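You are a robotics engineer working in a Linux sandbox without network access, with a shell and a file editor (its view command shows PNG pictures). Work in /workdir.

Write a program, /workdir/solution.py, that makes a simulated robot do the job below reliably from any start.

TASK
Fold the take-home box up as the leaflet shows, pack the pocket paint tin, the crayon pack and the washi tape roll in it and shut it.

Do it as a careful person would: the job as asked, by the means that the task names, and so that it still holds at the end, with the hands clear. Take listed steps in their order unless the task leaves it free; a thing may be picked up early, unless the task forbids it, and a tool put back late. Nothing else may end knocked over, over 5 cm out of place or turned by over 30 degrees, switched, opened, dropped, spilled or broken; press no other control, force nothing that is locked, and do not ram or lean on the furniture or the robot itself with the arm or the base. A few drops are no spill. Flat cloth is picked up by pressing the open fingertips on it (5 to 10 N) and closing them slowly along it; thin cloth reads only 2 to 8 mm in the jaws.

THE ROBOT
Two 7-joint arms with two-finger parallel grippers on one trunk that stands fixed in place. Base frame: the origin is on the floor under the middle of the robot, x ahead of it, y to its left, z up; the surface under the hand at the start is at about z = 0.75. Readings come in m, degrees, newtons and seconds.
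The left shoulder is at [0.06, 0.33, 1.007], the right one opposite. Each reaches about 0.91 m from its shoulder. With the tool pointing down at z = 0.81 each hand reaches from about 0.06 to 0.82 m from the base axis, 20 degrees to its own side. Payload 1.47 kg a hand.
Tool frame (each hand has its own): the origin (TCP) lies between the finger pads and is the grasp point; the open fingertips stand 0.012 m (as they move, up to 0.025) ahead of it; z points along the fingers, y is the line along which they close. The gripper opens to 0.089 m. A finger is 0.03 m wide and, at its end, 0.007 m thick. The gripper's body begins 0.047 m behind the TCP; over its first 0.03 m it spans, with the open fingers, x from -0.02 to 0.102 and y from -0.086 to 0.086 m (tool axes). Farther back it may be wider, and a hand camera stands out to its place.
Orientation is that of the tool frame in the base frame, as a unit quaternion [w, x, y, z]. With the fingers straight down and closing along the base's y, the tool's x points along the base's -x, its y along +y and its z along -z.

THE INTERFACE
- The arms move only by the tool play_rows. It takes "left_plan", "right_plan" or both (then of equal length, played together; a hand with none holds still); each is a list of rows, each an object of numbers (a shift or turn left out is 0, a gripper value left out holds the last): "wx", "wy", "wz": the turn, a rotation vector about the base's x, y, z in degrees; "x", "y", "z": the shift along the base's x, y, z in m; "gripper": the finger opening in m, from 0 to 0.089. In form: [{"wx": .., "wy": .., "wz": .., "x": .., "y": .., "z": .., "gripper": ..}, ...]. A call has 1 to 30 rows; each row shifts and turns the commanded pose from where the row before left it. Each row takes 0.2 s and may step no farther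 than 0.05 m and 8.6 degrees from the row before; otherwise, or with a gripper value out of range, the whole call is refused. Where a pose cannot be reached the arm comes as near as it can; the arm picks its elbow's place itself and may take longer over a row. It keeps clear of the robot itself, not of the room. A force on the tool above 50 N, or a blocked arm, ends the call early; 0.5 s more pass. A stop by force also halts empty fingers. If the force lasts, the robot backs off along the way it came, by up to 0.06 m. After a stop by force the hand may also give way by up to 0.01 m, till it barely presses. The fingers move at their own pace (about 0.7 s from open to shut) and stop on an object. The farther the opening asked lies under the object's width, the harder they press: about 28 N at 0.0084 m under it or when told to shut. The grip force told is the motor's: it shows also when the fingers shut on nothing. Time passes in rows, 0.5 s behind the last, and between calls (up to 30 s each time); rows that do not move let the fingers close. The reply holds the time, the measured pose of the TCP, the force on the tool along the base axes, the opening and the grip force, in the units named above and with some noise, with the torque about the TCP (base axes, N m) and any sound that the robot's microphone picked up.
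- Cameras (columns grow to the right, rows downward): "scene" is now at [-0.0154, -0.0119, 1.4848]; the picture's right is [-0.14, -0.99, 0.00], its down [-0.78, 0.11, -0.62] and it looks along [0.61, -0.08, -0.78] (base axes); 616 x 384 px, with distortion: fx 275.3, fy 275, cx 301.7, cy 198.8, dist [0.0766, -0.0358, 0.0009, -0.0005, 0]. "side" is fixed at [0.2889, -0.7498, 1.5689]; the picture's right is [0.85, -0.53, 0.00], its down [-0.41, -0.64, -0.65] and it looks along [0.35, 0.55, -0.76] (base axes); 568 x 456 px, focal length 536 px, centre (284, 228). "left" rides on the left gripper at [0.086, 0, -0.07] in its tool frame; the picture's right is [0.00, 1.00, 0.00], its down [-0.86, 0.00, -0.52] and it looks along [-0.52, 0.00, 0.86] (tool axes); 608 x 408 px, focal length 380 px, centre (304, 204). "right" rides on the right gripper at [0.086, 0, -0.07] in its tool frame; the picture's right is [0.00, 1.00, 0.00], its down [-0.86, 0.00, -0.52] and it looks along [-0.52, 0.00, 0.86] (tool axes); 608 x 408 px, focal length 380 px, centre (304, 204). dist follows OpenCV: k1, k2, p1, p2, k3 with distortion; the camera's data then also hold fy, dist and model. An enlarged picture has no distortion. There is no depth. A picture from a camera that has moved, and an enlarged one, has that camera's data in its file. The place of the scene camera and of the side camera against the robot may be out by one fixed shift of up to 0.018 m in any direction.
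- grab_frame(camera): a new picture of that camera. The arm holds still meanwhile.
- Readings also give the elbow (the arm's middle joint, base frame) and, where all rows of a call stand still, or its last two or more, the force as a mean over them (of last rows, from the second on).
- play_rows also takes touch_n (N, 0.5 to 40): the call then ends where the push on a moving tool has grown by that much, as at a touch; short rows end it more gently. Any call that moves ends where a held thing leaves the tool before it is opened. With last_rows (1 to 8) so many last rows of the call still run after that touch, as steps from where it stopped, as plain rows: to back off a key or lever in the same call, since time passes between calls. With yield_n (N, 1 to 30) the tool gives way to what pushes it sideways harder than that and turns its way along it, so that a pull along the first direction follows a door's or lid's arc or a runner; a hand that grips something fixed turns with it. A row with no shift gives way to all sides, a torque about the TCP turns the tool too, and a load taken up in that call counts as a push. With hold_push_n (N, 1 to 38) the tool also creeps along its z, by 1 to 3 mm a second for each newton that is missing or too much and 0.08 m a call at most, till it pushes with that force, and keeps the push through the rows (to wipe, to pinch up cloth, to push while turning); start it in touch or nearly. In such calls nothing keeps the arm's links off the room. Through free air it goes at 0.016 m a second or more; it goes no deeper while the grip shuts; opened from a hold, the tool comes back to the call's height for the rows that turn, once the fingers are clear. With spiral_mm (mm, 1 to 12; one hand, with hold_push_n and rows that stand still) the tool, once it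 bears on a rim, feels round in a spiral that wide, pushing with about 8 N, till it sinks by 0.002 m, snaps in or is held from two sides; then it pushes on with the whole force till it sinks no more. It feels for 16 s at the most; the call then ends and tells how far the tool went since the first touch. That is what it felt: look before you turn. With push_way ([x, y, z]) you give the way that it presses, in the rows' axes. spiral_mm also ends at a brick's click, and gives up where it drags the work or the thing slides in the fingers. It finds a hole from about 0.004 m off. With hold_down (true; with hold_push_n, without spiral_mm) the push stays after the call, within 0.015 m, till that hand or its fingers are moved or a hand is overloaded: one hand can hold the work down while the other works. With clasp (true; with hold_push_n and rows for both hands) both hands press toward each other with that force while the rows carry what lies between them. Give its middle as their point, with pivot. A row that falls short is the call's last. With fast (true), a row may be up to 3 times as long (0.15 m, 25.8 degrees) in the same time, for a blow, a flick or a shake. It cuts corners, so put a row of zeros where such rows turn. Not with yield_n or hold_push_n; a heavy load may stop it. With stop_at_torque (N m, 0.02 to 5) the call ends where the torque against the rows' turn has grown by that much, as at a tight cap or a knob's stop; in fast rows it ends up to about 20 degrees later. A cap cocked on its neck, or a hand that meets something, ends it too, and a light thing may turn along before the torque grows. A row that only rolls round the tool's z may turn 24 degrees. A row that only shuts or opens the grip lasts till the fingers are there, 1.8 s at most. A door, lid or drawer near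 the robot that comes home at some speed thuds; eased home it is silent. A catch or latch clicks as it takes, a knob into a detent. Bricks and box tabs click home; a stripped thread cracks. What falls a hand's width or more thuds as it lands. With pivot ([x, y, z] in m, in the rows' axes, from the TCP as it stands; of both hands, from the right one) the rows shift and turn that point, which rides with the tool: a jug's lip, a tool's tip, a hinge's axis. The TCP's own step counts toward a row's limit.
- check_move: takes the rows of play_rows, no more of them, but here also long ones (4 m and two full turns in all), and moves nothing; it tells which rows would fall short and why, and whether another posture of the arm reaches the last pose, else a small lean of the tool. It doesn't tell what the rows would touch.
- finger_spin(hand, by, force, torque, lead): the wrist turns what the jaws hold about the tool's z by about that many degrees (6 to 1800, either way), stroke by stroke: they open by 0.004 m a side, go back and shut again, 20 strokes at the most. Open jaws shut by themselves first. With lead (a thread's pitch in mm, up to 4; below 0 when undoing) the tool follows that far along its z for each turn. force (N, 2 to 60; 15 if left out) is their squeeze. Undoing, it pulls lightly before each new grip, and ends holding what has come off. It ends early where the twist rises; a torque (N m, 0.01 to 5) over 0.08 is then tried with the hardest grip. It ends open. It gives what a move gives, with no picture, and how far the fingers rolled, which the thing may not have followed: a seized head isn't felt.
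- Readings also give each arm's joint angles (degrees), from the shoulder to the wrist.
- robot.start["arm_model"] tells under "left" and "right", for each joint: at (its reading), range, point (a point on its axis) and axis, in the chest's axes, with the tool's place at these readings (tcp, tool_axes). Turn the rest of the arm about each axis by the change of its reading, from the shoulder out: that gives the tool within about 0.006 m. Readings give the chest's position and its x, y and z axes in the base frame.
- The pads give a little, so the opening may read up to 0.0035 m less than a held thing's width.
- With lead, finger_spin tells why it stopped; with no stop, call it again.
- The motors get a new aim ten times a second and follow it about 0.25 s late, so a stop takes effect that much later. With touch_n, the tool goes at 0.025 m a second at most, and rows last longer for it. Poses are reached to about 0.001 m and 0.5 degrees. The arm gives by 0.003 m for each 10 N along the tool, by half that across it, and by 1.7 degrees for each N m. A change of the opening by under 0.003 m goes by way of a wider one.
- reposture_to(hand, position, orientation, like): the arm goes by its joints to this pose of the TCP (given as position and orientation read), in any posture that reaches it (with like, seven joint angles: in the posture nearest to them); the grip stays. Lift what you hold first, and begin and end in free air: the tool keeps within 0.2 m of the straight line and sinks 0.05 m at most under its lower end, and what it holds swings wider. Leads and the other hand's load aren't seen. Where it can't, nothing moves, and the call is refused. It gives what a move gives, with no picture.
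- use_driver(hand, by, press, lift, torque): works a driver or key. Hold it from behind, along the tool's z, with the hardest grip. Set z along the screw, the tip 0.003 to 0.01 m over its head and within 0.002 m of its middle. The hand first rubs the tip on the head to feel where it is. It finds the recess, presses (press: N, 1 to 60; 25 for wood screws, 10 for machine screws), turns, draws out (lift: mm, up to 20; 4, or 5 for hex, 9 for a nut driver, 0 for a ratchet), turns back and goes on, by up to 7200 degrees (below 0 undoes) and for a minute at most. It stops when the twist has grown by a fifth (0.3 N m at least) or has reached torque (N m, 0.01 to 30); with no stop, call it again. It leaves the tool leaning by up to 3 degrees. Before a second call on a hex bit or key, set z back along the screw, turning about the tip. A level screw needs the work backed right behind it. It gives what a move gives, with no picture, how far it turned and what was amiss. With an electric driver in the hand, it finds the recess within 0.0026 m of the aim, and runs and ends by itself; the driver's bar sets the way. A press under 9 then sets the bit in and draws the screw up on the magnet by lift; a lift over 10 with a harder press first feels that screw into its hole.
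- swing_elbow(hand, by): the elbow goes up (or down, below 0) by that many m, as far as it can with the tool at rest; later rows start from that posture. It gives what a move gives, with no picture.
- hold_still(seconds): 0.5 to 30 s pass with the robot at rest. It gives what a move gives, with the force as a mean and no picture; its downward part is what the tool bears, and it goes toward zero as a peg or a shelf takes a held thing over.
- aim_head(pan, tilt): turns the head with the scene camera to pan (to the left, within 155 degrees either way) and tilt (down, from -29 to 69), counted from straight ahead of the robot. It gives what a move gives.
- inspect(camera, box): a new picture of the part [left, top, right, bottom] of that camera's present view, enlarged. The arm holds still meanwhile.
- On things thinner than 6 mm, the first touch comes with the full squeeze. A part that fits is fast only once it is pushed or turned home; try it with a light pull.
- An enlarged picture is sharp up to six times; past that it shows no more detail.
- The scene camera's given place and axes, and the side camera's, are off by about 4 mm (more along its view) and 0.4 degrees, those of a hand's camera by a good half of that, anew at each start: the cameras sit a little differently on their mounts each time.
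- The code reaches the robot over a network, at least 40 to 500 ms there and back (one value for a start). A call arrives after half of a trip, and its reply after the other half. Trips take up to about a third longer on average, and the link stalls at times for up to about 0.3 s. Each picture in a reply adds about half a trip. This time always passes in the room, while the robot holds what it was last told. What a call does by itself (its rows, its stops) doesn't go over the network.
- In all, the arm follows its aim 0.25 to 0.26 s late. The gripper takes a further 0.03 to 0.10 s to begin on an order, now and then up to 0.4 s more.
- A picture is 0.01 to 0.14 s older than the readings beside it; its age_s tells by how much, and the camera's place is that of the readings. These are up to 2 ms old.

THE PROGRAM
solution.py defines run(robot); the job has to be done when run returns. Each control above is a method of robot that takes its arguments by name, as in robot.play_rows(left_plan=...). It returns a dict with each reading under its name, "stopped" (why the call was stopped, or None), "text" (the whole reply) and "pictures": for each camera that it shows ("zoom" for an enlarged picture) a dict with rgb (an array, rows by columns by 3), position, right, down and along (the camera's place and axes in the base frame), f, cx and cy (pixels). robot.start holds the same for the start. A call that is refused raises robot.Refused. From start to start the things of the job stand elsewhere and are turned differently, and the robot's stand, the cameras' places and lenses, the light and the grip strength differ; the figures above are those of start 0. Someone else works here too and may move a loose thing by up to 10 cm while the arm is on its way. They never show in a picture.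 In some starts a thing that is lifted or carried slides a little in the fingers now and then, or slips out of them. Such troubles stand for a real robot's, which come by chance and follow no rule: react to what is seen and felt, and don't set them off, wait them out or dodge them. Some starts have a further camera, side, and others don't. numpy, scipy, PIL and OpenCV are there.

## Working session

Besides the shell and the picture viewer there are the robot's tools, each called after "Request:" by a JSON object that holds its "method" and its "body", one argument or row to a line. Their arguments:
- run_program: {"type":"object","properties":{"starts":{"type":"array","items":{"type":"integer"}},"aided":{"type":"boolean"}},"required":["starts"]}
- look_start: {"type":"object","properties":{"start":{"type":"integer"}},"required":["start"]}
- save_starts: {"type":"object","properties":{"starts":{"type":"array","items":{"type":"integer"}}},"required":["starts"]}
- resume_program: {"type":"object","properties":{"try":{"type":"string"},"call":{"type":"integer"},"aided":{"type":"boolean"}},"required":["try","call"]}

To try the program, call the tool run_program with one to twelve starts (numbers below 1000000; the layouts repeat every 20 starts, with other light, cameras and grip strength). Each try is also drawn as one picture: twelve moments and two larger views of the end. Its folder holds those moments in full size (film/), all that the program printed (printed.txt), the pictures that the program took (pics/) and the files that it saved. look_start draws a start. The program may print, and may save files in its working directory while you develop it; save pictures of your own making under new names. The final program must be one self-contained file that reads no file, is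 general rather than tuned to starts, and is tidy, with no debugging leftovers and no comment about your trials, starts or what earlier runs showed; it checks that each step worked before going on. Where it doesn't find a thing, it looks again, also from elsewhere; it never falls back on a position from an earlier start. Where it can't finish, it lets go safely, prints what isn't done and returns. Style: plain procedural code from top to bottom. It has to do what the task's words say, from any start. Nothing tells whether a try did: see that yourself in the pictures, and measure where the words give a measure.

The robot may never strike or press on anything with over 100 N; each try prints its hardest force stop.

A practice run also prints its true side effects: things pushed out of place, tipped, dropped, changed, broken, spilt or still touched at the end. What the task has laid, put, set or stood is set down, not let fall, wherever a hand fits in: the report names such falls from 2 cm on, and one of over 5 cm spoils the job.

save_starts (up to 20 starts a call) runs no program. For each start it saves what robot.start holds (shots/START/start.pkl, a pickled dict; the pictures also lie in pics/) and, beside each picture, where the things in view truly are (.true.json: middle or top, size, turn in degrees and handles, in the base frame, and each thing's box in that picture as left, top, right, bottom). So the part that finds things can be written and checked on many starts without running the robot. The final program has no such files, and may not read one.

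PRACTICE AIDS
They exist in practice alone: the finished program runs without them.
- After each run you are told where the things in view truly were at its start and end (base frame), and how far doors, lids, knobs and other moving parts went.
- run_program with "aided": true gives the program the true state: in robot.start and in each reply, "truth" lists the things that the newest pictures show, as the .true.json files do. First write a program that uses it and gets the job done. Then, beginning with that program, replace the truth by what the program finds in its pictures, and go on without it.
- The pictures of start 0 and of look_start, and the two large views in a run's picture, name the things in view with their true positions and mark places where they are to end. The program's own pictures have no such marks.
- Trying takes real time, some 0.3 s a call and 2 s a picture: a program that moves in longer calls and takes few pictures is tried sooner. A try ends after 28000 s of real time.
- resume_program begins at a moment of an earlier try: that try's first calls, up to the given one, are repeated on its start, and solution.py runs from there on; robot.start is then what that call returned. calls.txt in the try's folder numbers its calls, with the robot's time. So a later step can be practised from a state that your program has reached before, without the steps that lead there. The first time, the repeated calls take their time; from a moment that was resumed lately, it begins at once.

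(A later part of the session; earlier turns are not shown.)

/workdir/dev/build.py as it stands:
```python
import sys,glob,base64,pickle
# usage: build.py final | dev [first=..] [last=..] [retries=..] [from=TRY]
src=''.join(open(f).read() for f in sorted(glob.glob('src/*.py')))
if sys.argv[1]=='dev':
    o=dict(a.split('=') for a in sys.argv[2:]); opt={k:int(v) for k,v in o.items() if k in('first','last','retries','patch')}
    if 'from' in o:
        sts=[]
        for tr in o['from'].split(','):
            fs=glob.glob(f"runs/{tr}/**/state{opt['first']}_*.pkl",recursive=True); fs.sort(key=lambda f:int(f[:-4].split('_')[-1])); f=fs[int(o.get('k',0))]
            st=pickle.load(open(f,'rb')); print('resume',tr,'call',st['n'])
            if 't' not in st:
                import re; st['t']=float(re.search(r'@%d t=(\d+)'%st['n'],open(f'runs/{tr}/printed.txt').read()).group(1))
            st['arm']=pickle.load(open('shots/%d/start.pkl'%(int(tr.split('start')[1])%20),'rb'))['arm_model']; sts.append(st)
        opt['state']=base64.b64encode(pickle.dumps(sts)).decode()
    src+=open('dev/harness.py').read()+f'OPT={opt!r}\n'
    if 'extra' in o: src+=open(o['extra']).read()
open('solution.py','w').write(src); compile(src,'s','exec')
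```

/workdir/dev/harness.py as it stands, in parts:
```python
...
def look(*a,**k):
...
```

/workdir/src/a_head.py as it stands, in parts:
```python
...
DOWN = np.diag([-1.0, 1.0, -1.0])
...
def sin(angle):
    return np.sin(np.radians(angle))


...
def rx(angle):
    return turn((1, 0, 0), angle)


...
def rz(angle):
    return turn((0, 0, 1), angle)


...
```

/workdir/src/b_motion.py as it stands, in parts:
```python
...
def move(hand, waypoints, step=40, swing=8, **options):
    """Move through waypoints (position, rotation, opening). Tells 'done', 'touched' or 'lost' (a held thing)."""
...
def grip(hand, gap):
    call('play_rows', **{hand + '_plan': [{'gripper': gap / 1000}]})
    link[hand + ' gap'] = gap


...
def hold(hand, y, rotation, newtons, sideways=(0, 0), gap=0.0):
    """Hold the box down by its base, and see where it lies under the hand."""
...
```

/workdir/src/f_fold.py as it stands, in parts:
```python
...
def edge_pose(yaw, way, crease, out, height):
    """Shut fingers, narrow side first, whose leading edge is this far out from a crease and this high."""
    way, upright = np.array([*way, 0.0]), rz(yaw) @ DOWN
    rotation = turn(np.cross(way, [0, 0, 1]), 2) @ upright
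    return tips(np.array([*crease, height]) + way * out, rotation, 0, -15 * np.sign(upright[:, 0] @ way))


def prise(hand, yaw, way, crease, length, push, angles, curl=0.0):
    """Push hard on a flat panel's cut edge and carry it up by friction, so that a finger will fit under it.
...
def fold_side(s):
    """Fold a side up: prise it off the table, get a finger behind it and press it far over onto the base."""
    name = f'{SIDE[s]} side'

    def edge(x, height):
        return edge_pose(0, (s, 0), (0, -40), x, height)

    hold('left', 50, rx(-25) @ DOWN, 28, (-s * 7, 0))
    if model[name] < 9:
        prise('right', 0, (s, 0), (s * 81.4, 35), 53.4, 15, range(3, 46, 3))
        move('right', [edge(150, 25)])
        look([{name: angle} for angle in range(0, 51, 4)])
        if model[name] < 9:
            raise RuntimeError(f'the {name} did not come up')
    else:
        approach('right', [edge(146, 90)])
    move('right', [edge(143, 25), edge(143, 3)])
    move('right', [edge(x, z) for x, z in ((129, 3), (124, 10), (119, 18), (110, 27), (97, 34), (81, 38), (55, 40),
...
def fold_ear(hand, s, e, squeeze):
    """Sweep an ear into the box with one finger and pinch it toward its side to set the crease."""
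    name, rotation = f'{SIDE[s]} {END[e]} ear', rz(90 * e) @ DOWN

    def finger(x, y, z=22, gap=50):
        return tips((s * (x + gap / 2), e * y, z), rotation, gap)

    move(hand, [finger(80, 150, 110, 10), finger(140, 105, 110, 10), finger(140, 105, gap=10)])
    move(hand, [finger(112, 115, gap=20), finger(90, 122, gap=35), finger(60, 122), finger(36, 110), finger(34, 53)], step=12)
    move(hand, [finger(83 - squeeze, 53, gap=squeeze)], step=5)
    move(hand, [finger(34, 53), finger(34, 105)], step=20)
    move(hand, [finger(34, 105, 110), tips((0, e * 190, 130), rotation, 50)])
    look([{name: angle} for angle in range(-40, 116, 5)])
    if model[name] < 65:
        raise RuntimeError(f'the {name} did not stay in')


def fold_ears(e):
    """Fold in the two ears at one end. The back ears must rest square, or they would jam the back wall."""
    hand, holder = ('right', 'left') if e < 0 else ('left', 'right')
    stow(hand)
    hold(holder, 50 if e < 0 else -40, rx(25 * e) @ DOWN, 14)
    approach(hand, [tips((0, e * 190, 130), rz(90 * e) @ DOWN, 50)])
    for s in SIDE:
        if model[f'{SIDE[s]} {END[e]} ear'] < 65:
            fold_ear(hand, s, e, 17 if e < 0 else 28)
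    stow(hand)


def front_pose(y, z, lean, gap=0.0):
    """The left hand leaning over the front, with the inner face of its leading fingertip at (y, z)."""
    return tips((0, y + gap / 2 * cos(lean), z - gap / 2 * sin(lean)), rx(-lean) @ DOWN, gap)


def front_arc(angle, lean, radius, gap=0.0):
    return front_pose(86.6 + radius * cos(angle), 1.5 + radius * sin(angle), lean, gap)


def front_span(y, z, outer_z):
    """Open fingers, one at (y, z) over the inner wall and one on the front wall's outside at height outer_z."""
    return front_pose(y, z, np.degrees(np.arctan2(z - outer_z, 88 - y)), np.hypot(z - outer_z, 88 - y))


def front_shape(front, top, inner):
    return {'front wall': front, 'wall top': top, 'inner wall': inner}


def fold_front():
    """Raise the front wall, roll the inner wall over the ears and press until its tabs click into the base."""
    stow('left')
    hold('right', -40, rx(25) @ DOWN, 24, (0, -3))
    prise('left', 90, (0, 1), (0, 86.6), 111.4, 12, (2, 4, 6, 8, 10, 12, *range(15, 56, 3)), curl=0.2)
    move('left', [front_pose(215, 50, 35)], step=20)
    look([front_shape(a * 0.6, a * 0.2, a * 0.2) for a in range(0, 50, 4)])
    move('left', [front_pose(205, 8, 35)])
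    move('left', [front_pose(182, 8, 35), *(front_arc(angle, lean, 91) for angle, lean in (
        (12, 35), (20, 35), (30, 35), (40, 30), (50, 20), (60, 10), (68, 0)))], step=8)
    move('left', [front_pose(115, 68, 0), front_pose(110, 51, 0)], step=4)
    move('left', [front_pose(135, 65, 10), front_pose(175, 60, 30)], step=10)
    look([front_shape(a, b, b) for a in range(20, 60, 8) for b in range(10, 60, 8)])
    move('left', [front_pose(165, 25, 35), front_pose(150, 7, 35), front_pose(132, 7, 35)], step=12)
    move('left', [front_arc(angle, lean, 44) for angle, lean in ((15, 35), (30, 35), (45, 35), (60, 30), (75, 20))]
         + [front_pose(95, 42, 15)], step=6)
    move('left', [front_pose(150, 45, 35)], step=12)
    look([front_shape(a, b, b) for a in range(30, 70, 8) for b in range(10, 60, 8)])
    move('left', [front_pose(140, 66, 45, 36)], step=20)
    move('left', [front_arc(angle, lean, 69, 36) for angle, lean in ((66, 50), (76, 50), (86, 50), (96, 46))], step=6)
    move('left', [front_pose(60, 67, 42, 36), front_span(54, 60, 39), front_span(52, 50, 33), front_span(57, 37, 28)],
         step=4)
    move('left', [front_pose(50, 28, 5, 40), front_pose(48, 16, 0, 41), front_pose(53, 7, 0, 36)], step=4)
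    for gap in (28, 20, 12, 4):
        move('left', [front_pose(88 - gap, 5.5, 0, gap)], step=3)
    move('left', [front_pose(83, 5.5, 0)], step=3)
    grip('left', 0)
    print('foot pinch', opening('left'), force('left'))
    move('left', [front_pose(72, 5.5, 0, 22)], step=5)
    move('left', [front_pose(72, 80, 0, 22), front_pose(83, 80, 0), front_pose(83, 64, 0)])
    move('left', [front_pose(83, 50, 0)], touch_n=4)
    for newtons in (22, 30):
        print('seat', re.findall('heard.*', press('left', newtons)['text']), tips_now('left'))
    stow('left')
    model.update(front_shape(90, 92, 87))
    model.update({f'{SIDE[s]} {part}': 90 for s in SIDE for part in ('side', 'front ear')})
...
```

```bash
cd /workdir; python -c "import mujoco; print(mujoco.__version__)" 2>&1 | tail -1
python - <<'E'
s=open('src/f_fold.py').read()
# fix 1: holder yaws
s=s.replace("hold('left', 50, rx(-25) @ DOWN, 28, (-s * 7, 0))","hold('left', 50, rx(-25) @ rz(180) @ DOWN, 28, (-s * 7, 0))")
s=s.replace("hold(holder, 50 if e < 0 else -40, rx(25 * e) @ DOWN, 14)","hold(holder, 50 if e < 0 else -40, rx(25 * e) @ rz(180) @ DOWN, 14)")
s=s.replace("hold('right', -40, rx(25) @ DOWN, 24, (0, -3))","hold('right', -40, rx(25) @ rz(180) @ DOWN, 24, (0, -3))")
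s=s.replace("z - gap / 2 * sin(lean)), rx(-lean) @ DOWN, gap)","z - gap / 2 * sin(lean)), rx(-lean) @ rz(180) @ DOWN, gap)")
open('src/f_fold.py','w').write(s)
E
grep -n "rz(180)" src/f_fold.py
```

```text
3.10.0
46:    hold('left', 50, rx(-25) @ rz(180) @ DOWN, 28, (-s * 7, 0))
116:    hold(holder, 50 if e < 0 else -40, rx(25 * e) @ rz(180) @ DOWN, 14)
126:    return tips((0, y + gap / 2 * cos(lean), z - gap / 2 * sin(lean)), rx(-lean) @ rz(180) @ DOWN, gap)
145:    hold('right', -40, rx(25) @ rz(180) @ DOWN, 24, (0, -3))
```

```bash
cd /workdir; python - <<'E'
s=open('src/f_fold.py').read()
s=s.replace("return edge_pose(0, (s, 0), (0, -40), x, height)","return edge_pose(180, (s, 0), (0, -40), x, height)")
s=s.replace("prise('right', 0, (s, 0),","prise('right', 180, (s, 0),")
s=s.replace("def finger(x, y, z=22, gap=50):","def finger(x, y, z=22, gap=62):")
s=s.replace("finger(90, 122, gap=35), finger(60, 122), finger(36, 110), finger(34, 53)], step=12)","finger(90, 122, gap=35), finger(60, 122, gap=50), finger(36, 110),\n                finger(34, 53)], step=12)")
i=s.index("def front_span"); j=s.index("def front_shape")
s=s[:i]+'''def front_span(y, z, outer_y, outer_z):
    """Open fingers, one at (y, z) over the inner wall and the other on the front wall's outside."""
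    return front_pose(y, z, np.degrees(np.arctan2(z - outer_z, outer_y - y)), np.hypot(z - outer_z, outer_y - y))


'''+s[j:]
i=s.index("    move('left', [front_pose(60, 67, 42, 36)"); j=s.index("    for gap in (28, 20, 12, 4):")
s=s[:i]+'''    for span in ((66, 72, 100, 43), (54, 62, 98, 38), (51, 53, 97, 34), (53, 42, 96, 29), (56, 34, 94, 25)):
        move('left', [front_span(*span)], step=4)
    for span in ((50, 28, 5, 40), (48, 16, 0, 41), (53, 7, 0, 36)):
        move('left', [front_pose(*span)], step=4)
'''+s[j:]
s=s.replace("look([front_shape(a * 0.6, a * 0.2, a * 0.2) for a in range(0, 50, 4)])","look([front_shape(a / 8, a, a / 8) for a in range(0, 40, 4)])")
s=s.replace("look([front_shape(a, b, b) for a in range(20, 60, 8) for b in range(10, 60, 8)])","look([front_shape(a, b, 5) for a in range(5, 36, 6) for b in range(20, 70, 8)])")
s=s.replace("look([front_shape(a, b, b) for a in range(30, 70, 8) for b in range(10, 60, 8)])","look([front_shape(a, b, 5) for a in range(14, 60, 6) for b in range(34, 70, 8)])")
s=s.replace("[front_pose(165, 25, 35), front_pose(150, 7, 35), front_pose(132, 7, 35)], step=12)","[front_pose(175, 25, 45), front_pose(155, 6, 50), front_pose(136, 6, 50)], step=12)")
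s=s.replace("((15, 35), (30, 35), (45, 35), (60, 30), (75, 20))]","((15, 48), (30, 42), (45, 35), (60, 30), (75, 20))]")
open('src/f_fold.py','w').write(s)
E
python dev/build.py dev first=7 last=7 retries=0 from=057_start7,057_start17
```

```text
resume 057_start7 call 163
resume 057_start17 call 145
```

Request:
{"method": "resume_program", "body": {
  "try": "057_start7",
  "call": 163,
  "aided": true
}}

```text
start 7: the program ran to its end; ended at 359 s after 49 calls; force stops 0; side effects: kit box is still touched; picture: runs/058_start7/film.png
truly, at the start (base frame, m): take-home box middle [0.469, -0.135, 0.751], turned 164.0 degrees; pocket paint tin middle [0.474, 0.206, 0.759], turned 72.0 degrees; take-home box inside top [0.469, -0.136, 0.753], turned 164.0 degrees; crayon pack middle [0.673, 0.22, 0.759], turned 165.0 degrees; washi tape roll middle [0.373, 0.112, 0.759], turned 45.0 degrees; take-home box front wall middle [0.501, -0.026, 0.751], turned to -0.0 degrees (shut 90.0, open 0.0); take-home box right side middle [0.365, -0.105, 0.751], turned to -0.0 degrees (shut 90.0, open 0.0); take-home box wall top middle [0.509, 0.003, 0.751], turned to -0.0 degrees (shut 90.0, open 0.0); take-home box right front ear middle [0.397, 0.003, 0.751], turned to -0.0 degrees (shut 90.0, open 0.0); take-home box left side middle [0.573, -0.165, 0.751], turned to -0.0 degrees (shut 90.0, open 0.0); take-home box inner wall middle [0.517, 0.031, 0.751], turned to -0.0 degrees (shut 90.0, open 0.0); take-home box back wall middle [0.438, -0.244, 0.751], turned to -0.0 degrees (shut 90.0, open 0.0); take-home box left front ear middle [0.604, -0.057, 0.751], turned to -0.0 degrees (shut 90.0, open 0.0); take-home box right back ear middle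 [0.334, -0.213, 0.751], turned to 0.0 degrees (shut 90.0, open 0.0); take-home box left back ear middle [0.542, -0.273, 0.751], turned to 0.0 degrees (shut 90.0, open 0.0); take-home box lid middle [0.408, -0.347, 0.751], turned to 0.0 degrees (shut 90.0, open 0.0)
truly, at the end (base frame, m): take-home box middle [0.441, -0.12, 0.751], turned 174.0 degrees; pocket paint tin middle [0.474, 0.206, 0.759], turned 72.0 degrees; take-home box inside top [0.441, -0.122, 0.753], turned 174.0 degrees; crayon pack middle [0.673, 0.22, 0.759], turned 165.0 degrees; washi tape roll middle [0.354, 0.15, 0.759], turned 45.0 degrees; take-home box right back ear middle [0.38, -0.197, 0.778], turned to 89.9 degrees (shut 90.0, open 0.0); take-home box left back ear middle [0.485, -0.209, 0.778], turned to 87.8 degrees (shut 90.0, open 0.0); take-home box back wall middle [0.429, -0.233, 0.752], turned to 0.3 degrees (shut 90.0, open 0.0); take-home box right side middle [0.36, -0.111, 0.778], turned to 89.2 degrees (shut 90.0, open 0.0); take-home box left side middle [0.523, -0.129, 0.778], turned to 89.2 degrees (shut 90.0, open 0.0); take-home box inner wall middle [0.45, -0.041, 0.778], turned to 89.4 degrees (shut 90.0, open 0.0); take-home box wall top middle [0.45, -0.037, 0.805], turned to 89.8 degrees (shut 90.0, open 0.0); take-home box front wall middle [0.45, -0.034, 0.778], turned to 89.5 degrees (shut 90.0, open 0.0); take-home box right front ear middle [0.398, -0.032, 0.778], turned to 89.6 degrees (shut 90.0, open 0.0); take-home box left front ear middle [0.502, -0.043, 0.778], turned to 89.6 degrees (shut 90.0, open 0.0); take-home box lid middle [0.418, -0.34, 0.752], turned to -0.3 degrees (shut 90.0, open 0.0)
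truly, parts that move: take-home box front wall turns from 90 (shut) to 0 (open) degrees: -0 at the start, -0 to 92.5 on the way, 89.5 at the end; take-home box right side turns from 90 (shut) to 0 (open) degrees: -0 at the start, -0 to 159 on the way, 89.2 at the end; take-home box wall top turns from 90 (shut) to 0 (open) degrees: -0 at the start, -0 to 105 on the way, 89.8 at the end; take-home box right front ear turns from 90 (shut) to 0 (open) degrees: -0 at the start, -70.9 to 152.7 on the way, 89.6 at the end; take-home box left side turns from 90 (shut) to 0 (open) degrees: -0 at the start, -0 to 160.2 on the way, 89.2 at the end; take-home box inner wall turns from 90 (shut) to 0 (open) degrees: -0 at the start, -0 to 110.1 on the way, 89.4 at the end; take-home box back wall turns from 90 (shut) to 0 (open) degrees: -0 at the start, -0 to 0.3 on the way, 0.3 at the end; take-home box left front ear turns from 90 (shut) to 0 (open) degrees: -0 at the start, -74.8 to 160.8 on the way, 89.6 at the end
#7 fold and lock the front wall @164 t=280
  L167 (439,-120,-5.5) e(-0.7,-1.2,-0.2) sF=85/84 sN=80/81 efF=80/80 efN=77/78 ebF=89/88 ebN=91/90
  L175 (439,-121,-5.5) e(-0.9,-1.4,-0.1) B=11/14
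  L180 (440,-122,-6.1) e(-1.0,-1.2,-0.1) A=17/16 B=47/52 C=8/3
  L184 (440,-122,-6.2) e(-0.7,-1.2,-0.2) A=44/44 B=50/48 C=5/3 sF=82/80 sN=77/79
foot pinch 9.2 [-0.3  1.7  1.3]
seat [] [ 1.3 82.3 55.8]
seat [] [ 1.6 82.1 55.3]
  L212 (440,-121,-6.1) e(-0.9,-1.0,-0.1) A=90/90 B=92/90 C=87/89 sF=90/89 sN=88/89 efF=90/90 efN=90/90
The box is folded, packed and shut.
```

```bash
cd /workdir; dev/tr 058_start7 165 215 | sed 's/ R\[[^]]*\] / R/'
```

```text
165 brace.press:241 RF[-4 -2 24] g0.0/16 sF=84 sN=81 efF=80 efN=78 ebF=88 ebN=90
166 brace.press:241 RF[-2 -4 24] g0.0/17
169 fold_front.prise:826 L[2.1 213.8 0.9] F[1 5 2] g0.1/15 RF[-2 -4 24] g0.0/17
170 fold_front.prise:832 L[1.9 213.8 1 ] F[1 13 5] g0.1/15 RF[-2 -4 23] g0.0/17
171 fold_front.prise:832 L[1.9 213.7 0.9] F[-1 12 4] g0.1/14 RF[-2 -4 24] g0.0/17
172 fold_front.prise:837 L[-1.4 156.2 78.9] F[-0 -1 -1] g0.1/17 RF[-3 -4 23] g0.0/17 B=14
173 fold_front.prise:838 L[0.8 224 71.2] F[-1 0 -1] g0.1/17 RF[-2 -4 23] g0.0/17
174 fold_front:950 L[-0.1 214.1 50.3] F[-0 -0 0] g0.1/17 RF[-3 -4 22] g0.0/16
176 fold_front:952 L[0.3 204.1 9.9] F[0 -0 1] g0.1/16 RF[-2 -4 24] g0.0/17
177 fold_front:953 L[1.1 121.2 86.6] F[-0 2 1] g0.1/17 RF[-1 -7 25] g0.0/16 A=43 B=48 C=13
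178 fold_front:955 L[0 110.2 52 ] F[-1 1 2] g0.1/17 RF[-2 -8 24] g0.0/16 A=17 B=105
179 fold_front:956 L[-1.1 173.3 61.2] F[1 0 -1] g0.1/17 RF[-1 -7 25] g0.0/17 B=52 C=3
181 fold_front:958 L[1.6 139.5 5.1] F[-0 7 1] g0.1/17 RF[-1 -6 23] g0.0/17 A=22
182 fold_front:959 L[0.2 96.2 43.9] F[-1 3 2] g0.1/17 RF[-1 -6 22] g0.0/16 A=92 B=48 sF=80 sN=79 efF=105 efN=103
183 fold_front:961 L[-0.9 149.7 44.5] F[0 1 -0] g0.1/17 RF[-1 -6 22] g0.0/16 A=44 efF=80 efN=78
185 fold_front:963 L[-1.7 153.2 53.3] F[-0 0 -0] g36.0/0 RF[-0 -5 23] g0.0/16
186 fold_front:964 L[-0 92 58.1] F[1 2 1] g36.0/0 RF[-1 -6 24] g0.0/17 A=76 B=64 sN=77 efF=86 efN=86
187 fold_front:966 L[0.4 82.8 58.5] F[0 1 2] g45.0/0 RF[-0 -5 22] g0.0/16 A=81 C=5 efF=91 efN=93
188 fold_front:966 L[0.5 74.2 52.1] F[-0 -0 3] g50.8/2 RF[-1 -4 23] g0.0/17 A=89 B=70 C=9 sF=83 sN=82 efF=105 efN=108
189 fold_front:966 L[0.1 70.9 49.2] F[-3 1 9] g51.7/2 RF[1 -6 21] g0.0/17 A=92 C=14 sF=85 sN=85 efF=109 efN=113
190 fold_front:966 L[0.7 71.6 42.3] F[-2 1 10] g46.2/2 RF[-0 -4 25] g0.0/16 A=90 B=88 sF=89 sN=92 efF=93 efN=107
191 fold_front:966 L[0.6 69.4 42.7] F[-8 1 21] g41.3/6 RF[1 -4 23] g0.0/16 B=86 C=18
192 fold_front:968 L[0.6 67.9 38.3] F[-7 5 20] g44.1/10 RF[1 -4 25] g0.0/16 B=68 C=49 efN=104
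193 fold_front:968 L[-0.7 68.1 23.1] F[-3 -3 2] g54.2/20 RF[0 -4 25] g0.0/16  row 3 (left hand): the held thing left the tool; A=83 B=73 sN=89 efF=89 efN=89
194 fold_front:968 L[-0.8 70.3 16.5] F[-4 1 -0] g49.4/16 RF[-0 -5 25] g0.0/17 B=60 C=72
195 fold_front:968 L[0.5 73.1 7.3] F[-1 -2 0] g37.1/2 RF[0 -4 24] g0.0/16 A=87 B=64 C=84
196 fold_front:970 L[1.6 76.1 5.7] F[-0 1 1] g27.9/2 RF[0 -3 24] g0.0/16 A=88 B=78 C=81
197 fold_front:970 L[1.5 79 4.9] F[3 0 0] g21.7/4 RF[-0 -4 26] g0.0/16 B=82 C=84
198 fold_front:970 L[1.1 82.7 5.5] F[2 -1 0] g14.7/7 RF[0 -3 24] g0.0/16 B=71 C=102
199 fold_front:970 L[1 85.5 5.7] F[0 -3 1] g9.2/16 RF[1 -3 24] g0.0/16 C=110
200 fold_front:971 L[1 85.4 5.7] F[-1 1 3] g9.2/16 RF[0 -3 24] g0.0/16
201 fold_front.grip:188 L[1 85.5 5.6] F[-0 2 1] g9.2/15 RF[0 -2 24] g0.0/16
202 fold_front:974 L[1.3 83.8 5.8] F[-0 0 0] g21.7/0 RF[1 -3 24] g0.0/17 B=73 C=106
203 fold_front:975 L[0.9 84.3 65.1] F[0 -0 1] g0.0/17 RF[-1 -2 24] g0.0/16 B=75 C=104
204 fold_front:976 L[1.2 83.9 57 ] F[-0 -1 0] g0.0/17 RF[-0 -2 23] g0.0/16  row 1 (left hand): the force on the tool changed heard: click, click B=82 C=98
205 fold_front.press:241 L[1.3 82.3 55.8] F[-9 4 23] g0.0/15 RF[2 -1 23] g0.0/16 A=90 B=85 C=94 efF=91 efN=91
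206 fold_front.press:241 L[1.6 82.1 55.3] F[-12 7 29] g0.0/15 RF[1 -1 23] g0.0/16 B=90 C=90
209 fold_front.stow:221 L[-170.1 537.4 265 ] F[0 0 -1] g0.0/17 RF[1 -2 25] g0.0/16
211 fold_front.stow:227 L[-169.2 536.2 265.7] F[1 -0 0] g0.0/17 RF[0 -2 24] g0.0/16
```

```bash
cd /workdir; python - <<'E'
s=open('src/f_fold.py').read()
i=s.index("    move('left', [front_pose(140, 66, 45, 36)], step=20)"); j=s.index("        move('left', [front_span(*span)], step=4)")
s=s[:i]+'''    move('left', [front_pose(140, 88, 52, 56)], step=20)
    move('left', [front_arc(angle, 52, 93, 56) for angle in (70, 85, 100)], step=8)
    for span in ((60, 83, 101, 44), (54, 69, 99, 40), (53, 54, 98, 35), (56, 42, 96, 29), (58, 34, 94, 25)):
'''+s[j:]
open('src/f_fold.py','w').write(s)
E
python dev/build.py dev first=7 last=7 retries=0 from=057_start7,057_start17
```

```text
resume 057_start7 call 163
resume 057_start17 call 145
```

Request:
{"method": "resume_program", "body": {
  "try": "057_start7",
  "call": 163,
  "aided": true
}}

```text
start 7: the program ran to its end; ended at 364 s after 50 calls; force stops 1, the hardest at 51 N; side effects: none; picture: runs/059_start7/film.png
truly, at the start (base frame, m): take-home box middle [0.469, -0.135, 0.751], turned 164.0 degrees; pocket paint tin middle [0.474, 0.206, 0.759], turned 72.0 degrees; take-home box inside top [0.469, -0.136, 0.753], turned 164.0 degrees; crayon pack middle [0.673, 0.22, 0.759], turned 165.0 degrees; washi tape roll middle [0.373, 0.112, 0.759], turned 45.0 degrees; take-home box front wall middle [0.501, -0.026, 0.751], turned to -0.0 degrees (shut 90.0, open 0.0); take-home box right side middle [0.365, -0.105, 0.751], turned to -0.0 degrees (shut 90.0, open 0.0); take-home box wall top middle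 [0.509, 0.003, 0.751], turned to -0.0 degrees (shut 90.0, open 0.0); take-home box right front ear middle [0.397, 0.003, 0.751], turned to -0.0 degrees (shut 90.0, open 0.0); take-home box left side middle [0.573, -0.165, 0.751], turned to -0.0 degrees (shut 90.0, open 0.0); take-home box inner wall middle [0.517, 0.031, 0.751], turned to -0.0 degrees (shut 90.0, open 0.0); take-home box back wall middle [0.438, -0.244, 0.751], turned to -0.0 degrees (shut 90.0, open 0.0); take-home box left front ear middle [0.604, -0.057, 0.751], turned to -0.0 degrees (shut 90.0, open 0.0); take-home box right back ear middle [0.334, -0.213, 0.751], turned to 0.0 degrees (shut 90.0, open 0.0); take-home box left back ear middle [0.542, -0.273, 0.751], turned to 0.0 degrees (shut 90.0, open 0.0); take-home box lid middle [0.408, -0.347, 0.751], turned to 0.0 degrees (shut 90.0, open 0.0)
truly, at the end (base frame, m): take-home box middle [0.434, -0.129, 0.751], turned 175.0 degrees; pocket paint tin middle [0.474, 0.206, 0.759], turned 72.0 degrees; take-home box inside top [0.434, -0.131, 0.753], turned 175.0 degrees; crayon pack middle [0.673, 0.22, 0.759], turned 165.0 degrees; washi tape roll middle [0.354, 0.15, 0.759], turned 45.0 degrees; take-home box lid flap middle [0.404, -0.452, 0.752], turned to 0.0 degrees (shut 90.0, open 0.0); take-home box right lid wing middle [0.316, -0.344, 0.752], turned to 0.1 degrees (shut 90.0, open 0.0); take-home box lid middle [0.414, -0.349, 0.752], turned to -0.9 degrees (shut 90.0, open 0.0); take-home box left lid wing middle [0.51, -0.362, 0.752], turned to 0.4 degrees (shut 90.0, open 0.0); take-home box right back ear middle [0.371, -0.207, 0.782], turned to 89.6 degrees (shut 90.0, open 0.0); take-home box back wall middle [0.423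, -0.242, 0.752], turned to 0.8 degrees (shut 90.0, open 0.0); take-home box left back ear middle [0.481, -0.218, 0.781], turned to 87.5 degrees (shut 90.0, open 0.0)
truly, parts that move: take-home box front wall turns from 90 (shut) to 0 (open) degrees: -0 at the start, -0 to 92.3 on the way, 45.3 at the end; take-home box right side turns from 90 (shut) to 0 (open) degrees: -0 at the start, -0 to 92 on the way, 82.6 at the end; take-home box wall top turns from 90 (shut) to 0 (open) degrees: -0 at the start, -0 to 103.8 on the way, 34.7 at the end; take-home box right front ear turns from 90 (shut) to 0 (open) degrees: -0 at the start, -0 to 103.6 on the way, 79.7 at the end; take-home box left side turns from 90 (shut) to 0 (open) degrees: -0 at the start, -0 to 90.1 on the way, 84.8 at the end; take-home box inner wall turns from 90 (shut) to 0 (open) degrees: -0 at the start, -0 to 108.2 on the way, 60.5 at the end; take-home box back wall turns from 90 (shut) to 0 (open) degrees: -0 at the start, -0 to 10.1 on the way, 0.8 at the end; take-home box left front ear turns from 90 (shut) to 0 (open) degrees: -0 at the start, -0 to 103.2 on the way, 81.7 at the end
#7 fold and lock the front wall @164 t=280
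  L167 (439,-120,-5.5) e(-0.7,-1.2,-0.2) sF=85/84 sN=80/81 efF=80/80 efN=77/78 ebF=89/88 ebN=91/90
  L175 (439,-120,-5.5) e(-0.8,-1.5,-0.1) B=13/14 C=3/2
  L180 (440,-122,-6.1) e(-0.7,-1.2,-0.1) A=14/15 B=53/51 C=5/5
  L184 (440,-122,-6.1) e(-0.6,-0.8,-0.1) A=43/44 B=49/48 sF=82/80 sN=77/79
foot pinch 44.8 [ 0.8 -8.8 -0.1]
  STOP 202 stopped in row 3 (right hand): the force on the tool passed its limit at 51 N (the readings are from after the
Could not fold and lock the front wall: the left hand could not go on: stopped in row 3 (right hand): the force on the tool passed its limit at 51 N (the readings are from after the stop); the commanded pose is now the measured one.
#7 fold and lock the front wall @213 t=364
dev stop
```

```bash
cd /workdir; dev/tr 059_start7 180 215 | sed 's/ R\[[^]]*\] / R/'
```

```text
181 fold_front:958 L[1.8 139.5 5.2] F[0 6 1] g0.1/17 RF[-1 -6 23] g0.0/17 A=22
182 fold_front:959 L[0.6 96.3 43.9] F[-1 3 3] g0.1/17 RF[-1 -7 22] g0.0/16 A=92 B=48 sF=80 sN=79 efF=103 efN=102
183 fold_front:961 L[-0.7 149.9 44.3] F[-1 -0 0] g0.1/17 RF[-1 -7 22] g0.0/16 A=44 efF=80 efN=78
185 fold_front:963 L[-0.8 157.4 65.7] F[0 -0 0] g56.4/0 RF[-1 -5 24] g0.0/16
186 fold_front:964 L[1.5 89.4 73.2] F[0 4 5] g58.4/7 RF[-1 -5 23] g0.0/16 A=69 sF=79 sN=77 efF=84 efN=84
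187 fold_front:966 L[1.8 83.1 67.2] F[-1 4 6] g60.3/10 RF[0 -6 22] g0.0/17 B=60
188 fold_front:966 L[1.9 79.6 62 ] F[-3 6 13] g60.1/20 RF[0 -5 23] g0.0/16 B=69 C=8
189 fold_front:966 L[2.1 74.5 55.5] F[-4 3 14] g60.1/19 RF[-1 -4 24] g0.0/17 A=73 B=72 C=15 sN=79 efF=90 efN=92
190 fold_front:966 L[3 74.5 48 ] F[-1 1 15] g58.5/17 RF[1 -4 24] g0.0/16 A=71 B=74 C=22 sF=83 sN=82
191 fold_front:966 L[3 74.7 40.4] F[0 0 11] g58.5/16 RF[-1 -4 24] g0.0/17 B=81 C=23 sF=87 sN=87
192 fold_front:968 L[2.9 68.9 35.4] F[2 1 8] g57.9/20 RF[0 -3 24] g0.0/16 A=78 B=86 C=22 sF=90 sN=90 efF=98 efN=101
193 fold_front:968 L[3.1 67.7 29.5] F[-2 5 17] g57.6/20 RF[-0 -3 24] g0.0/16 A=81 B=82 C=28 efF=91 efN=104
194 fold_front:968 L[3.9 67.5 21.5] F[1 2 14] g57.6/18 RF[0 -4 24] g0.0/16 B=77 C=35 sF=88 efF=89
195 fold_front:970 L[3.7 69.7 12.6] F[6 -5 3] g50.1/18 RF[-0 -3 24] g0.0/16 A=83 B=43 C=82 sN=92 efN=98
196 fold_front:970 L[2.6 71.3 10.6] F[6 -8 2] g48.2/17 RF[0 -1 24] g0.0/16 B=35 C=94
197 fold_front:970 L[1.7 73 9 ] F[5 -12 0] g46.4/18 RF[-1 2 24] g0.0/16 B=31 C=99 efN=96
198 fold_front:970 L[0.2 75.8 8.2] F[5 -14 -0] g45.6/16 RF[-2 7 24] g0.0/17 B=29 C=102
199 fold_front:971 L[0.1 76.7 7.4] F[1 -9 -0] g44.8/18 RF[-2 7 23] g0.0/16 A=85 B=26 C=106
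200 fold_front.grip:188 L[0.2 76.8 7 ] F[1 -9 -0] g44.8/18 RF[-2 7 24] g0.0/16
201 fold_front:974 L[-0.1 76.8 6.4] F[2 -9 0] g44.1/16 RF[-2 6 24] g0.0/16 C=108 sN=88 efN=89
202 fold_front:975 L[-4.4 73.6 49.9] F[-0 -1 0] g49.0/21  row 3 (right hand): the force on the tool passed A=74 B=12 bk=10
203 let_go.grip:188 L[-5.1 75.5 50.6] F[-1 1 -1] g68.6/0 A=54 B=34 C=61 sF=85 sN=83 efF=84 efN=82 bk=5
206 let_go.stow:221 L[-169.6 539.8 271.8] F[0 -1 -0] g68.6/0
208 let_go.stow:227 L[-169.2 536.8 265.7] F[0 -0 -0] g0.2/17
211 let_go.stow:221 RF[0 -0 -1] g0.0/16
213 let_go.stow:227 RF[-0 0 0] g0.0/17
```

```bash
cd /workdir; python - <<'E'
s=open('src/f_fold.py').read()
i=s.index("    move('left', [front_pose(140, 88, 52, 56)], step=20)"); j=s.index("    grip('left', 0)\n    print('foot")
s=s[:i]+'''    move('left', [front_pose(138, 80, 52, 48)], step=20)
    move('left', [front_arc(angle, 52, 84, 48) for angle in (70, 85, 97)], step=8)
    for span in ((67, 77, 101, 44), (61, 65, 100, 40), (59, 54, 98, 35), (55, 43, 95, 29), (52, 31, 91, 24),
                 (56, 21, 89, 19), (63, 14, 88, 14), (71, 9, 88, 9), (80, 6, 88, 6)):
        move('left', [front_span(*span)], step=3)
'''+s[j:]
open('src/f_fold.py','w').write(s)
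E
python dev/build.py dev first=7 last=7 retries=0 from=057_start7,057_start17
```

```text
resume 057_start7 call 163
resume 057_start17 call 145
```

Request:
{"method": "resume_program", "body": {
  "try": "057_start7",
  "call": 163,
  "aided": true
}}

```text
start 7: the program ran to its end; ended at 359 s after 47 calls; force stops 1, the hardest at 50 N; side effects: none; picture: runs/060_start7/film.png
truly, at the start (base frame, m): take-home box middle [0.469, -0.135, 0.751], turned 164.0 degrees; pocket paint tin middle [0.474, 0.206, 0.759], turned 72.0 degrees; take-home box inside top [0.469, -0.136, 0.753], turned 164.0 degrees; crayon pack middle [0.673, 0.22, 0.759], turned 165.0 degrees; washi tape roll middle [0.373, 0.112, 0.759], turned 45.0 degrees; take-home box front wall middle [0.501, -0.026, 0.751], turned to -0.0 degrees (shut 90.0, open 0.0); take-home box right side middle [0.365, -0.105, 0.751], turned to -0.0 degrees (shut 90.0, open 0.0); take-home box wall top middle [0.509, 0.003, 0.751], turned to -0.0 degrees (shut 90.0, open 0.0); take-home box right front ear middle [0.397, 0.003, 0.751], turned to -0.0 degrees (shut 90.0, open 0.0); take-home box left side middle [0.573, -0.165, 0.751], turned to -0.0 degrees (shut 90.0, open 0.0); take-home box inner wall middle [0.517, 0.031, 0.751], turned to -0.0 degrees (shut 90.0, open 0.0); take-home box back wall middle [0.438, -0.244, 0.751], turned to -0.0 degrees (shut 90.0, open 0.0); take-home box left front ear middle [0.604, -0.057, 0.751], turned to -0.0 degrees (shut 90.0, open 0.0); take-home box right back ear middle [0.334, -0.213, 0.751], turned to 0.0 degrees (shut 90.0, open 0.0); take-home box left back ear middle [0.542, -0.273, 0.751], turned to 0.0 degrees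 (shut 90.0, open 0.0); take-home box lid middle [0.408, -0.347, 0.751], turned to 0.0 degrees (shut 90.0, open 0.0)
truly, at the end (base frame, m): take-home box middle [0.439, -0.116, 0.751], turned 175.0 degrees; pocket paint tin middle [0.474, 0.206, 0.759], turned 72.0 degrees; take-home box inside top [0.439, -0.117, 0.753], turned 175.0 degrees; crayon pack middle [0.673, 0.22, 0.759], turned 165.0 degrees; washi tape roll middle [0.354, 0.15, 0.759], turned 45.0 degrees; take-home box lid flap middle [0.413, -0.439, 0.752], turned to 0.0 degrees (shut 90.0, open 0.0); take-home box right lid wing middle [0.324, -0.332, 0.752], turned to 0.0 degrees (shut 90.0, open 0.0); take-home box lid middle [0.422, -0.336, 0.751], turned to -0.0 degrees (shut 90.0, open 0.0); take-home box left lid wing middle [0.519, -0.348, 0.752], turned to 0.0 degrees (shut 90.0, open 0.0); take-home box right back ear middle [0.377, -0.194, 0.782], turned to 89.9 degrees (shut 90.0, open 0.0); take-home box back wall middle [0.43, -0.229, 0.751], turned to 0.0 degrees (shut 90.0, open 0.0); take-home box left back ear middle [0.487, -0.204, 0.781], turned to 87.7 degrees (shut 90.0, open 0.0)
truly, parts that move: take-home box front wall turns from 90 (shut) to 0 (open) degrees: -0 at the start, -0 to 92.9 on the way, 49 at the end; take-home box right side turns from 90 (shut) to 0 (open) degrees: -0 at the start, -0 to 91.9 on the way, 82.7 at the end; take-home box wall top turns from 90 (shut) to 0 (open) degrees: -0 at the start, -0 to 90.5 on the way, 50.3 at the end; take-home box right front ear turns from 90 (shut) to 0 (open) degrees: -0 at the start, -0 to 105.3 on the way, 80.9 at the end; take-home box left side turns from 90 (shut) to 0 (open) degrees: -0 at the start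, -0 to 91.2 on the way, 84.8 at the end; take-home box inner wall turns from 90 (shut) to 0 (open) degrees: -0 at the start, -0 to 78.4 on the way, 43.4 at the end; take-home box back wall turns from 90 (shut) to 0 (open) degrees: -0 at the start, -0 to 0.2 on the way, 0 at the end; take-home box left front ear turns from 90 (shut) to 0 (open) degrees: -0 at the start, -0 to 105.2 on the way, 82.6 at the end
#7 fold and lock the front wall @164 t=280
  L167 (439,-120,-5.5) e(-0.7,-1.2,-0.2) sF=85/84 sN=80/81 efF=80/80 efN=77/78 ebF=89/88 ebN=91/90
  L175 (439,-120,-5.6) e(-0.5,-1.1,-0.2) A=3/5 B=20/19 C=3/2
  L180 (439,-120,-5.4) e(-1.1,-1.2,-0.0) A=28/26 B=39/44 C=8/4 sF=82/81 sN=78/79
  L184 (439,-120,-5.5) e(-0.8,-0.9,-0.0) A=44/44 B=41/42 C=5/4
foot pinch 20.8 [-5.5  1.6 14.5]
  STOP 200 stopped in row 3 (right hand): the force on the tool passed its limit at 50 N (the readings are from after the
Could not fold and lock the front wall: the left hand could not go on: stopped in row 3 (right hand): the force on the tool passed its limit at 50 N (the readings are from after the stop); the commanded pose is now the measured one.
#7 fold and lock the front wall @210 t=359
dev stop
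```

```bash
cd /workdir; dev/tr 060_start7 183 215 | sed 's/ R\[[^]]*\] / R/'
```

```text
183 fold_front:961 L[-2.2 148.6 45.4] F[0 0 -0] g0.1/17 RF[-1 -3 23] g0.0/16 A=44 efF=80 efN=78
185 fold_front:963 L[-2.2 152.1 61.4] F[0 0 0] g47.5/0 RF[-1 -3 25] g0.0/16
186 fold_front:964 L[-1.5 91.3 66.5] F[1 2 1] g48.0/0 RF[-1 -2 25] g0.0/16 A=72 B=56 efF=85 efN=84
187 fold_front:967 L[-0.6 84.2 62 ] F[-1 1 2] g48.0/0 RF[-0 -2 24] g0.0/16 A=74 B=65 C=6
188 fold_front:967 L[-1 78.7 56.1] F[-0 -1 5] g47.5/2 RF[-1 -3 24] g0.0/16 A=78 B=71 C=12 sN=79 efF=94 efN=96
189 fold_front:967 L[-0.5 74.6 50 ] F[-1 -3 7] g44.2/4 RF[-1 -1 25] g0.0/16 A=82 B=78 C=14 sF=85 sN=85 efF=102 efN=105
190 fold_front:967 L[-0.6 73 42.9] F[-4 1 9] g43.8/3 RF[0 -2 24] g0.0/16 B=90 sF=91 sN=92
191 fold_front:967 L[-0.2 70.4 39.4] F[-5 5 20] g43.8/9 RF[-1 -2 24] g0.0/16 A=87 B=62 C=56 sF=88 efF=89
192 fold_front:967 L[-0.9 73 24.3] F[2 1 -1] g34.1/2 RF[-1 -2 25] g0.0/16  row 3 (left hand): the held thing left the tool; B=80 C=61 sN=88 efN=89
193 fold_front:967 L[-0.7 72.7 21.1] F[-0 2 3] g34.1/2 RF[-1 -2 25] g0.0/16 B=83
194 fold_front:967 L[-0.8 76.3 15.4] F[-1 -0 0] g26.5/3 RF[-1 -2 24] g0.0/16  row 2 (left hand): the held thing left the tool; A=89 B=89 C=68 sF=89
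195 fold_front:967 L[0.6 76.3 14.2] F[-2 2 2] g26.5/3 RF[-0 -2 24] g0.0/16
196 fold_front:967 L[0.9 78.4 14 ] F[-6 4 10] g22.1/12 RF[-1 -2 25] g0.0/16 C=75
197 fold_front:967 L[1.1 79 13.9] F[-5 0 13] g20.8/18 RF[-1 -1 24] g0.0/16 B=86 C=78
198 fold_front.grip:188 L[1.1 78.9 13.9] F[-5 2 14] g20.8/18 RF[0 -2 24] g0.0/16
199 fold_front:970 L[0.1 78.2 6.1] F[1 -7 -1] g23.2/3 RF[-0 -1 24] g0.0/16
200 fold_front:971 L[3.5 75.8 54.6] F[2 -3 17] g0.0/16 RF[-1 -1 4] g0.0/0  row 3 (right hand): the force on the tool passed A=87 B=81 C=45
203 let_go.stow:221 L[-160.1 544.3 267.2] F[-0 -1 -0] g0.0/17 RF[0 -1 4] g0.0/0
205 let_go.stow:227 L[-160.5 536.8 265.6] F[-1 0 0] g0.0/16 RF[-0 0 4] g0.0/0
208 let_go.stow:221 RF[1 -0 -0] g0.0/0
210 let_go.stow:227 RF[-1 1 0] g0.0/0
```

```bash
cd /workdir; python - <<'E'
s=open('src/f_fold.py').read()
i=s.index("    for span in ((67, 77, 101, 44)"); j=s.index("    grip('left', 0)\n    print('foot")
s=s[:i]+'''    for span in ((69, 77, 103, 44), (66, 66, 104, 42), (65, 54, 103, 37), (63, 42, 100, 30), (57, 31, 93, 24),
                 (55, 21, 89, 19), (55, 12, 88, 12), (54, 5.5, 88, 5.5)):
        move('left', [front_span(*span)], step=3)
    for gap in (28, 20, 12, 4):
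        move('left', [front_pose(88 - gap, 5.5, 0, gap)], step=3)
    move('left', [front_pose(83, 5.5, 0)], step=3)
'''+s[j:]
open('src/f_fold.py','w').write(s)
E
python dev/build.py dev first=7 last=7 retries=0 from=057_start7,057_start17
```

```text
resume 057_start7 call 163
resume 057_start17 call 145
```

Request:
{"method": "resume_program", "body": {
  "try": "057_start7",
  "call": 163,
  "aided": true
}}

```text
start 7: the program ran to its end; ended at 362 s after 50 calls; force stops 0; side effects: kit box is still touched; picture: runs/061_start7/film.png
truly, at the start (base frame, m): take-home box middle [0.469, -0.135, 0.751], turned 164.0 degrees; pocket paint tin middle [0.474, 0.206, 0.759], turned 72.0 degrees; take-home box inside top [0.469, -0.136, 0.753], turned 164.0 degrees; crayon pack middle [0.673, 0.22, 0.759], turned 165.0 degrees; washi tape roll middle [0.373, 0.112, 0.759], turned 45.0 degrees; take-home box front wall middle [0.501, -0.026, 0.751], turned to -0.0 degrees (shut 90.0, open 0.0); take-home box right side middle [0.365, -0.105, 0.751], turned to -0.0 degrees (shut 90.0, open 0.0); take-home box wall top middle [0.509, 0.003, 0.751], turned to -0.0 degrees (shut 90.0, open 0.0); take-home box right front ear middle [0.397, 0.003, 0.751], turned to -0.0 degrees (shut 90.0, open 0.0); take-home box left side middle [0.573, -0.165, 0.751], turned to -0.0 degrees (shut 90.0, open 0.0); take-home box inner wall middle [0.517, 0.031, 0.751], turned to -0.0 degrees (shut 90.0, open 0.0); take-home box back wall middle [0.438, -0.244, 0.751], turned to -0.0 degrees (shut 90.0, open 0.0); take-home box left front ear middle [0.604, -0.057, 0.751], turned to -0.0 degrees (shut 90.0, open 0.0); take-home box right back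 ear middle [0.334, -0.213, 0.751], turned to 0.0 degrees (shut 90.0, open 0.0); take-home box left back ear middle [0.542, -0.273, 0.751], turned to 0.0 degrees (shut 90.0, open 0.0); take-home box lid middle [0.408, -0.347, 0.751], turned to 0.0 degrees (shut 90.0, open 0.0)
truly, at the end (base frame, m): take-home box middle [0.442, -0.121, 0.751], turned 174.0 degrees; pocket paint tin middle [0.474, 0.206, 0.759], turned 72.0 degrees; take-home box inside top [0.441, -0.122, 0.753], turned 174.0 degrees; crayon pack middle [0.673, 0.22, 0.759], turned 165.0 degrees; washi tape roll middle [0.354, 0.15, 0.759], turned 45.0 degrees; take-home box right back ear middle [0.38, -0.198, 0.778], turned to 89.9 degrees (shut 90.0, open 0.0); take-home box left back ear middle [0.485, -0.21, 0.778], turned to 87.8 degrees (shut 90.0, open 0.0); take-home box back wall middle [0.429, -0.233, 0.752], turned to 0.3 degrees (shut 90.0, open 0.0); take-home box right side middle [0.36, -0.112, 0.778], turned to 89.2 degrees (shut 90.0, open 0.0); take-home box left side middle [0.523, -0.129, 0.778], turned to 89.2 degrees (shut 90.0, open 0.0); take-home box inner wall middle [0.45, -0.041, 0.778], turned to 89.7 degrees (shut 90.0, open 0.0); take-home box wall top middle [0.451, -0.038, 0.805], turned to 89.5 degrees (shut 90.0, open 0.0); take-home box front wall middle [0.451, -0.034, 0.778], turned to 89.5 degrees (shut 90.0, open 0.0); take-home box right front ear middle [0.398, -0.032, 0.778], turned to 89.6 degrees (shut 90.0, open 0.0); take-home box left front ear middle [0.503, -0.043, 0.778], turned to 89.6 degrees (shut 90.0, open 0.0); take-home box lid middle [0.418, -0.341, 0.752], turned to -0.3 degrees (shut 90.0, open 0.0)
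truly, parts that move: take-home box front wall turns from 90 (shut) to 0 (open) degrees: -0 at the start, -0 to 92.6 on the way, 89.5 at the end; take-home box right side turns from 90 (shut) to 0 (open) degrees: -0 at the start, -0 to 90 on the way, 89.2 at the end; take-home box wall top turns from 90 (shut) to 0 (open) degrees: -0 at the start, -0 to 102.2 on the way, 89.5 at the end; take-home box right front ear turns from 90 (shut) to 0 (open) degrees: -0 at the start, -0 to 102.7 on the way, 89.6 at the end; take-home box left side turns from 90 (shut) to 0 (open) degrees: -0 at the start, -0 to 90 on the way, 89.2 at the end; take-home box inner wall turns from 90 (shut) to 0 (open) degrees: -0 at the start, -0 to 110.4 on the way, 89.7 at the end; take-home box back wall turns from 90 (shut) to 0 (open) degrees: -0 at the start, -0 to 0.3 on the way, 0.3 at the end; take-home box left front ear turns from 90 (shut) to 0 (open) degrees: -0 at the start, -0 to 105.6 on the way, 89.6 at the end
#7 fold and lock the front wall @164 t=280
  L167 (439,-120,-5.5) e(-0.7,-1.2,-0.2) sF=85/84 sN=80/81 efF=80/80 efN=77/78 ebF=89/88 ebN=91/90
  L175 (439,-120,-5.5) e(-1.1,-1.3,-0.0) B=9/10
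  L180 (440,-123,-6.2) e(-1.0,-1.3,-0.1) A=17/15 B=47/50 C=8/5
  L184 (441,-123,-6.3) e(-0.7,-0.9,-0.2) A=43/44 B=49/47 C=5/5 sF=82/80 sN=77/79
foot pinch 9.0 [-1.7 -0.2 -0.3]
seat [] [ 1.9 84.1 56.2]
seat [] [ 2.2 83.8 55.7]
  L213 (440,-122,-6.2) e(-1.0,-1.0,-0.1) A=90/90 B=92/90 C=87/90 sF=90/89 sN=88/89 efF=90/90 efN=90/90
The box is folded, packed and shut.
```

```bash
cd /workdir; dev/tr 061_start7 183 215 | sed 's/ R\[[^]]*\] / R/'
```

```text
183 fold_front:961 L[-1 150.7 44.7] F[-1 -0 0] g0.1/17 RF[0 -7 24] g0.0/16 A=44 efF=80 efN=78
185 fold_front:963 L[-1.1 153 60.8] F[1 -0 -1] g47.7/0 RF[0 -6 24] g0.0/16
186 fold_front:964 L[-0.2 91.8 66.9] F[2 2 1] g48.0/1 RF[-1 -5 26] g0.0/16 A=69 B=59 sN=77 efF=84 efN=84
187 fold_front:967 L[-0.2 86.6 61.2] F[-0 1 1] g48.0/0 RF[0 -5 24] g0.0/16 A=71 B=68 C=7
188 fold_front:967 L[-0.2 83.4 57.3] F[-1 -1 4] g46.3/1 RF[-1 -5 25] g0.0/17 A=74 B=74 C=11 sN=78 efF=90 efN=93
189 fold_front:967 L[0.2 80 51 ] F[-3 -2 8] g42.9/3 RF[1 -6 24] g0.0/17 A=77 B=82 C=14 sF=86 sN=85 efF=98 efN=102
190 fold_front:967 L[0.9 80.4 50 ] F[0 -1 5] g40.2/2 RF[-0 -5 25] g0.0/16  row 3 (left hand): the held thing left the tool; B=88 sF=88 sN=88 efF=88 efN=88
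191 fold_front:967 L[1.2 80.8 41.9] F[-4 1 14] g40.2/4 RF[0 -4 24] g0.0/16 B=72 C=45 sF=90 sN=90
192 fold_front:967 L[-0.1 74.4 27.3] F[0 -4 1] g37.9/2 RF[1 -4 24] g0.0/16  row 4 (left hand): the held thing left the tool; A=86 C=62
193 fold_front:967 L[-0.6 75.6 27.6] F[0 -3 3] g36.8/1 RF[-1 -4 25] g0.0/16 C=64
194 fold_front:967 L[-0.3 74.9 19.9] F[0 -1 2] g34.4/1 RF[0 -5 25] g0.0/16 A=88 B=84 C=62
195 fold_front:967 L[-0.3 75.5 11.5] F[1 -2 -0] g33.1/0 RF[-0 -5 24] g0.0/16 B=89 C=64
196 fold_front:967 L[0.3 73.7 4.3] F[-1 0 2] g34.4/2 RF[-0 -5 26] g0.0/16 B=87
197 fold_front:969 L[0.1 76.9 3.5] F[0 2 -0] g26.2/4 RF[0 -5 24] g0.0/17 B=89 C=72 efF=90 efN=90
198 fold_front:969 L[-0.3 78.7 4 ] F[1 -2 0] g22.8/6 RF[-0 -4 25] g0.0/16 B=84 C=81
199 fold_front:969 L[-0.4 82.8 4.4] F[-0 -4 0] g15.2/8 RF[-0 -4 24] g0.0/16 A=89 B=71 C=102
200 fold_front:969 L[-0.5 85.9 4.6] F[0 -3 0] g9.0/13 RF[-0 -3 24] g0.0/16 B=70 C=110
201 fold_front:970 L[-0.5 85.9 4.6] F[-2 -0 1] g9.0/14 RF[1 -2 24] g0.0/16
202 fold_front.grip:188 L[-0.4 85.9 4.6] F[-2 -0 -0] g9.0/14 RF[1 -2 23] g0.0/16 sN=88
203 fold_front:973 L[0 85.3 5.7] F[1 -0 0] g21.6/0 RF[0 -3 25] g0.0/16 B=73 C=106
204 fold_front:974 L[1.8 86 63 ] F[-0 -0 -0] g0.2/17 RF[-0 -3 24] g0.0/16
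205 fold_front:975 L[1.3 85.6 57 ] F[0 -0 -1] g0.2/17 RF[-0 -3 25] g0.0/17  row 1 (left hand): the force on the tool changed heard: click, click B=82 C=98
206 fold_front.press:241 L[1.9 84.1 56.2] F[-9 5 22] g0.2/15 RF[1 -2 23] g0.0/16 B=85 C=94
207 fold_front.press:241 L[2.2 83.8 55.7] F[-11 8 31] g0.2/15 RF[1 -2 23] g0.0/17 B=89 C=90
210 fold_front.stow:221 L[-168 537.3 266.8] F[-0 -0 -0] g0.2/17 RF[0 -2 24] g0.0/17
212 fold_front.stow:227 L[-170.3 537.1 265.5] F[-0 -0 -1] g0.2/17 RF[0 -3 25] g0.0/17
```

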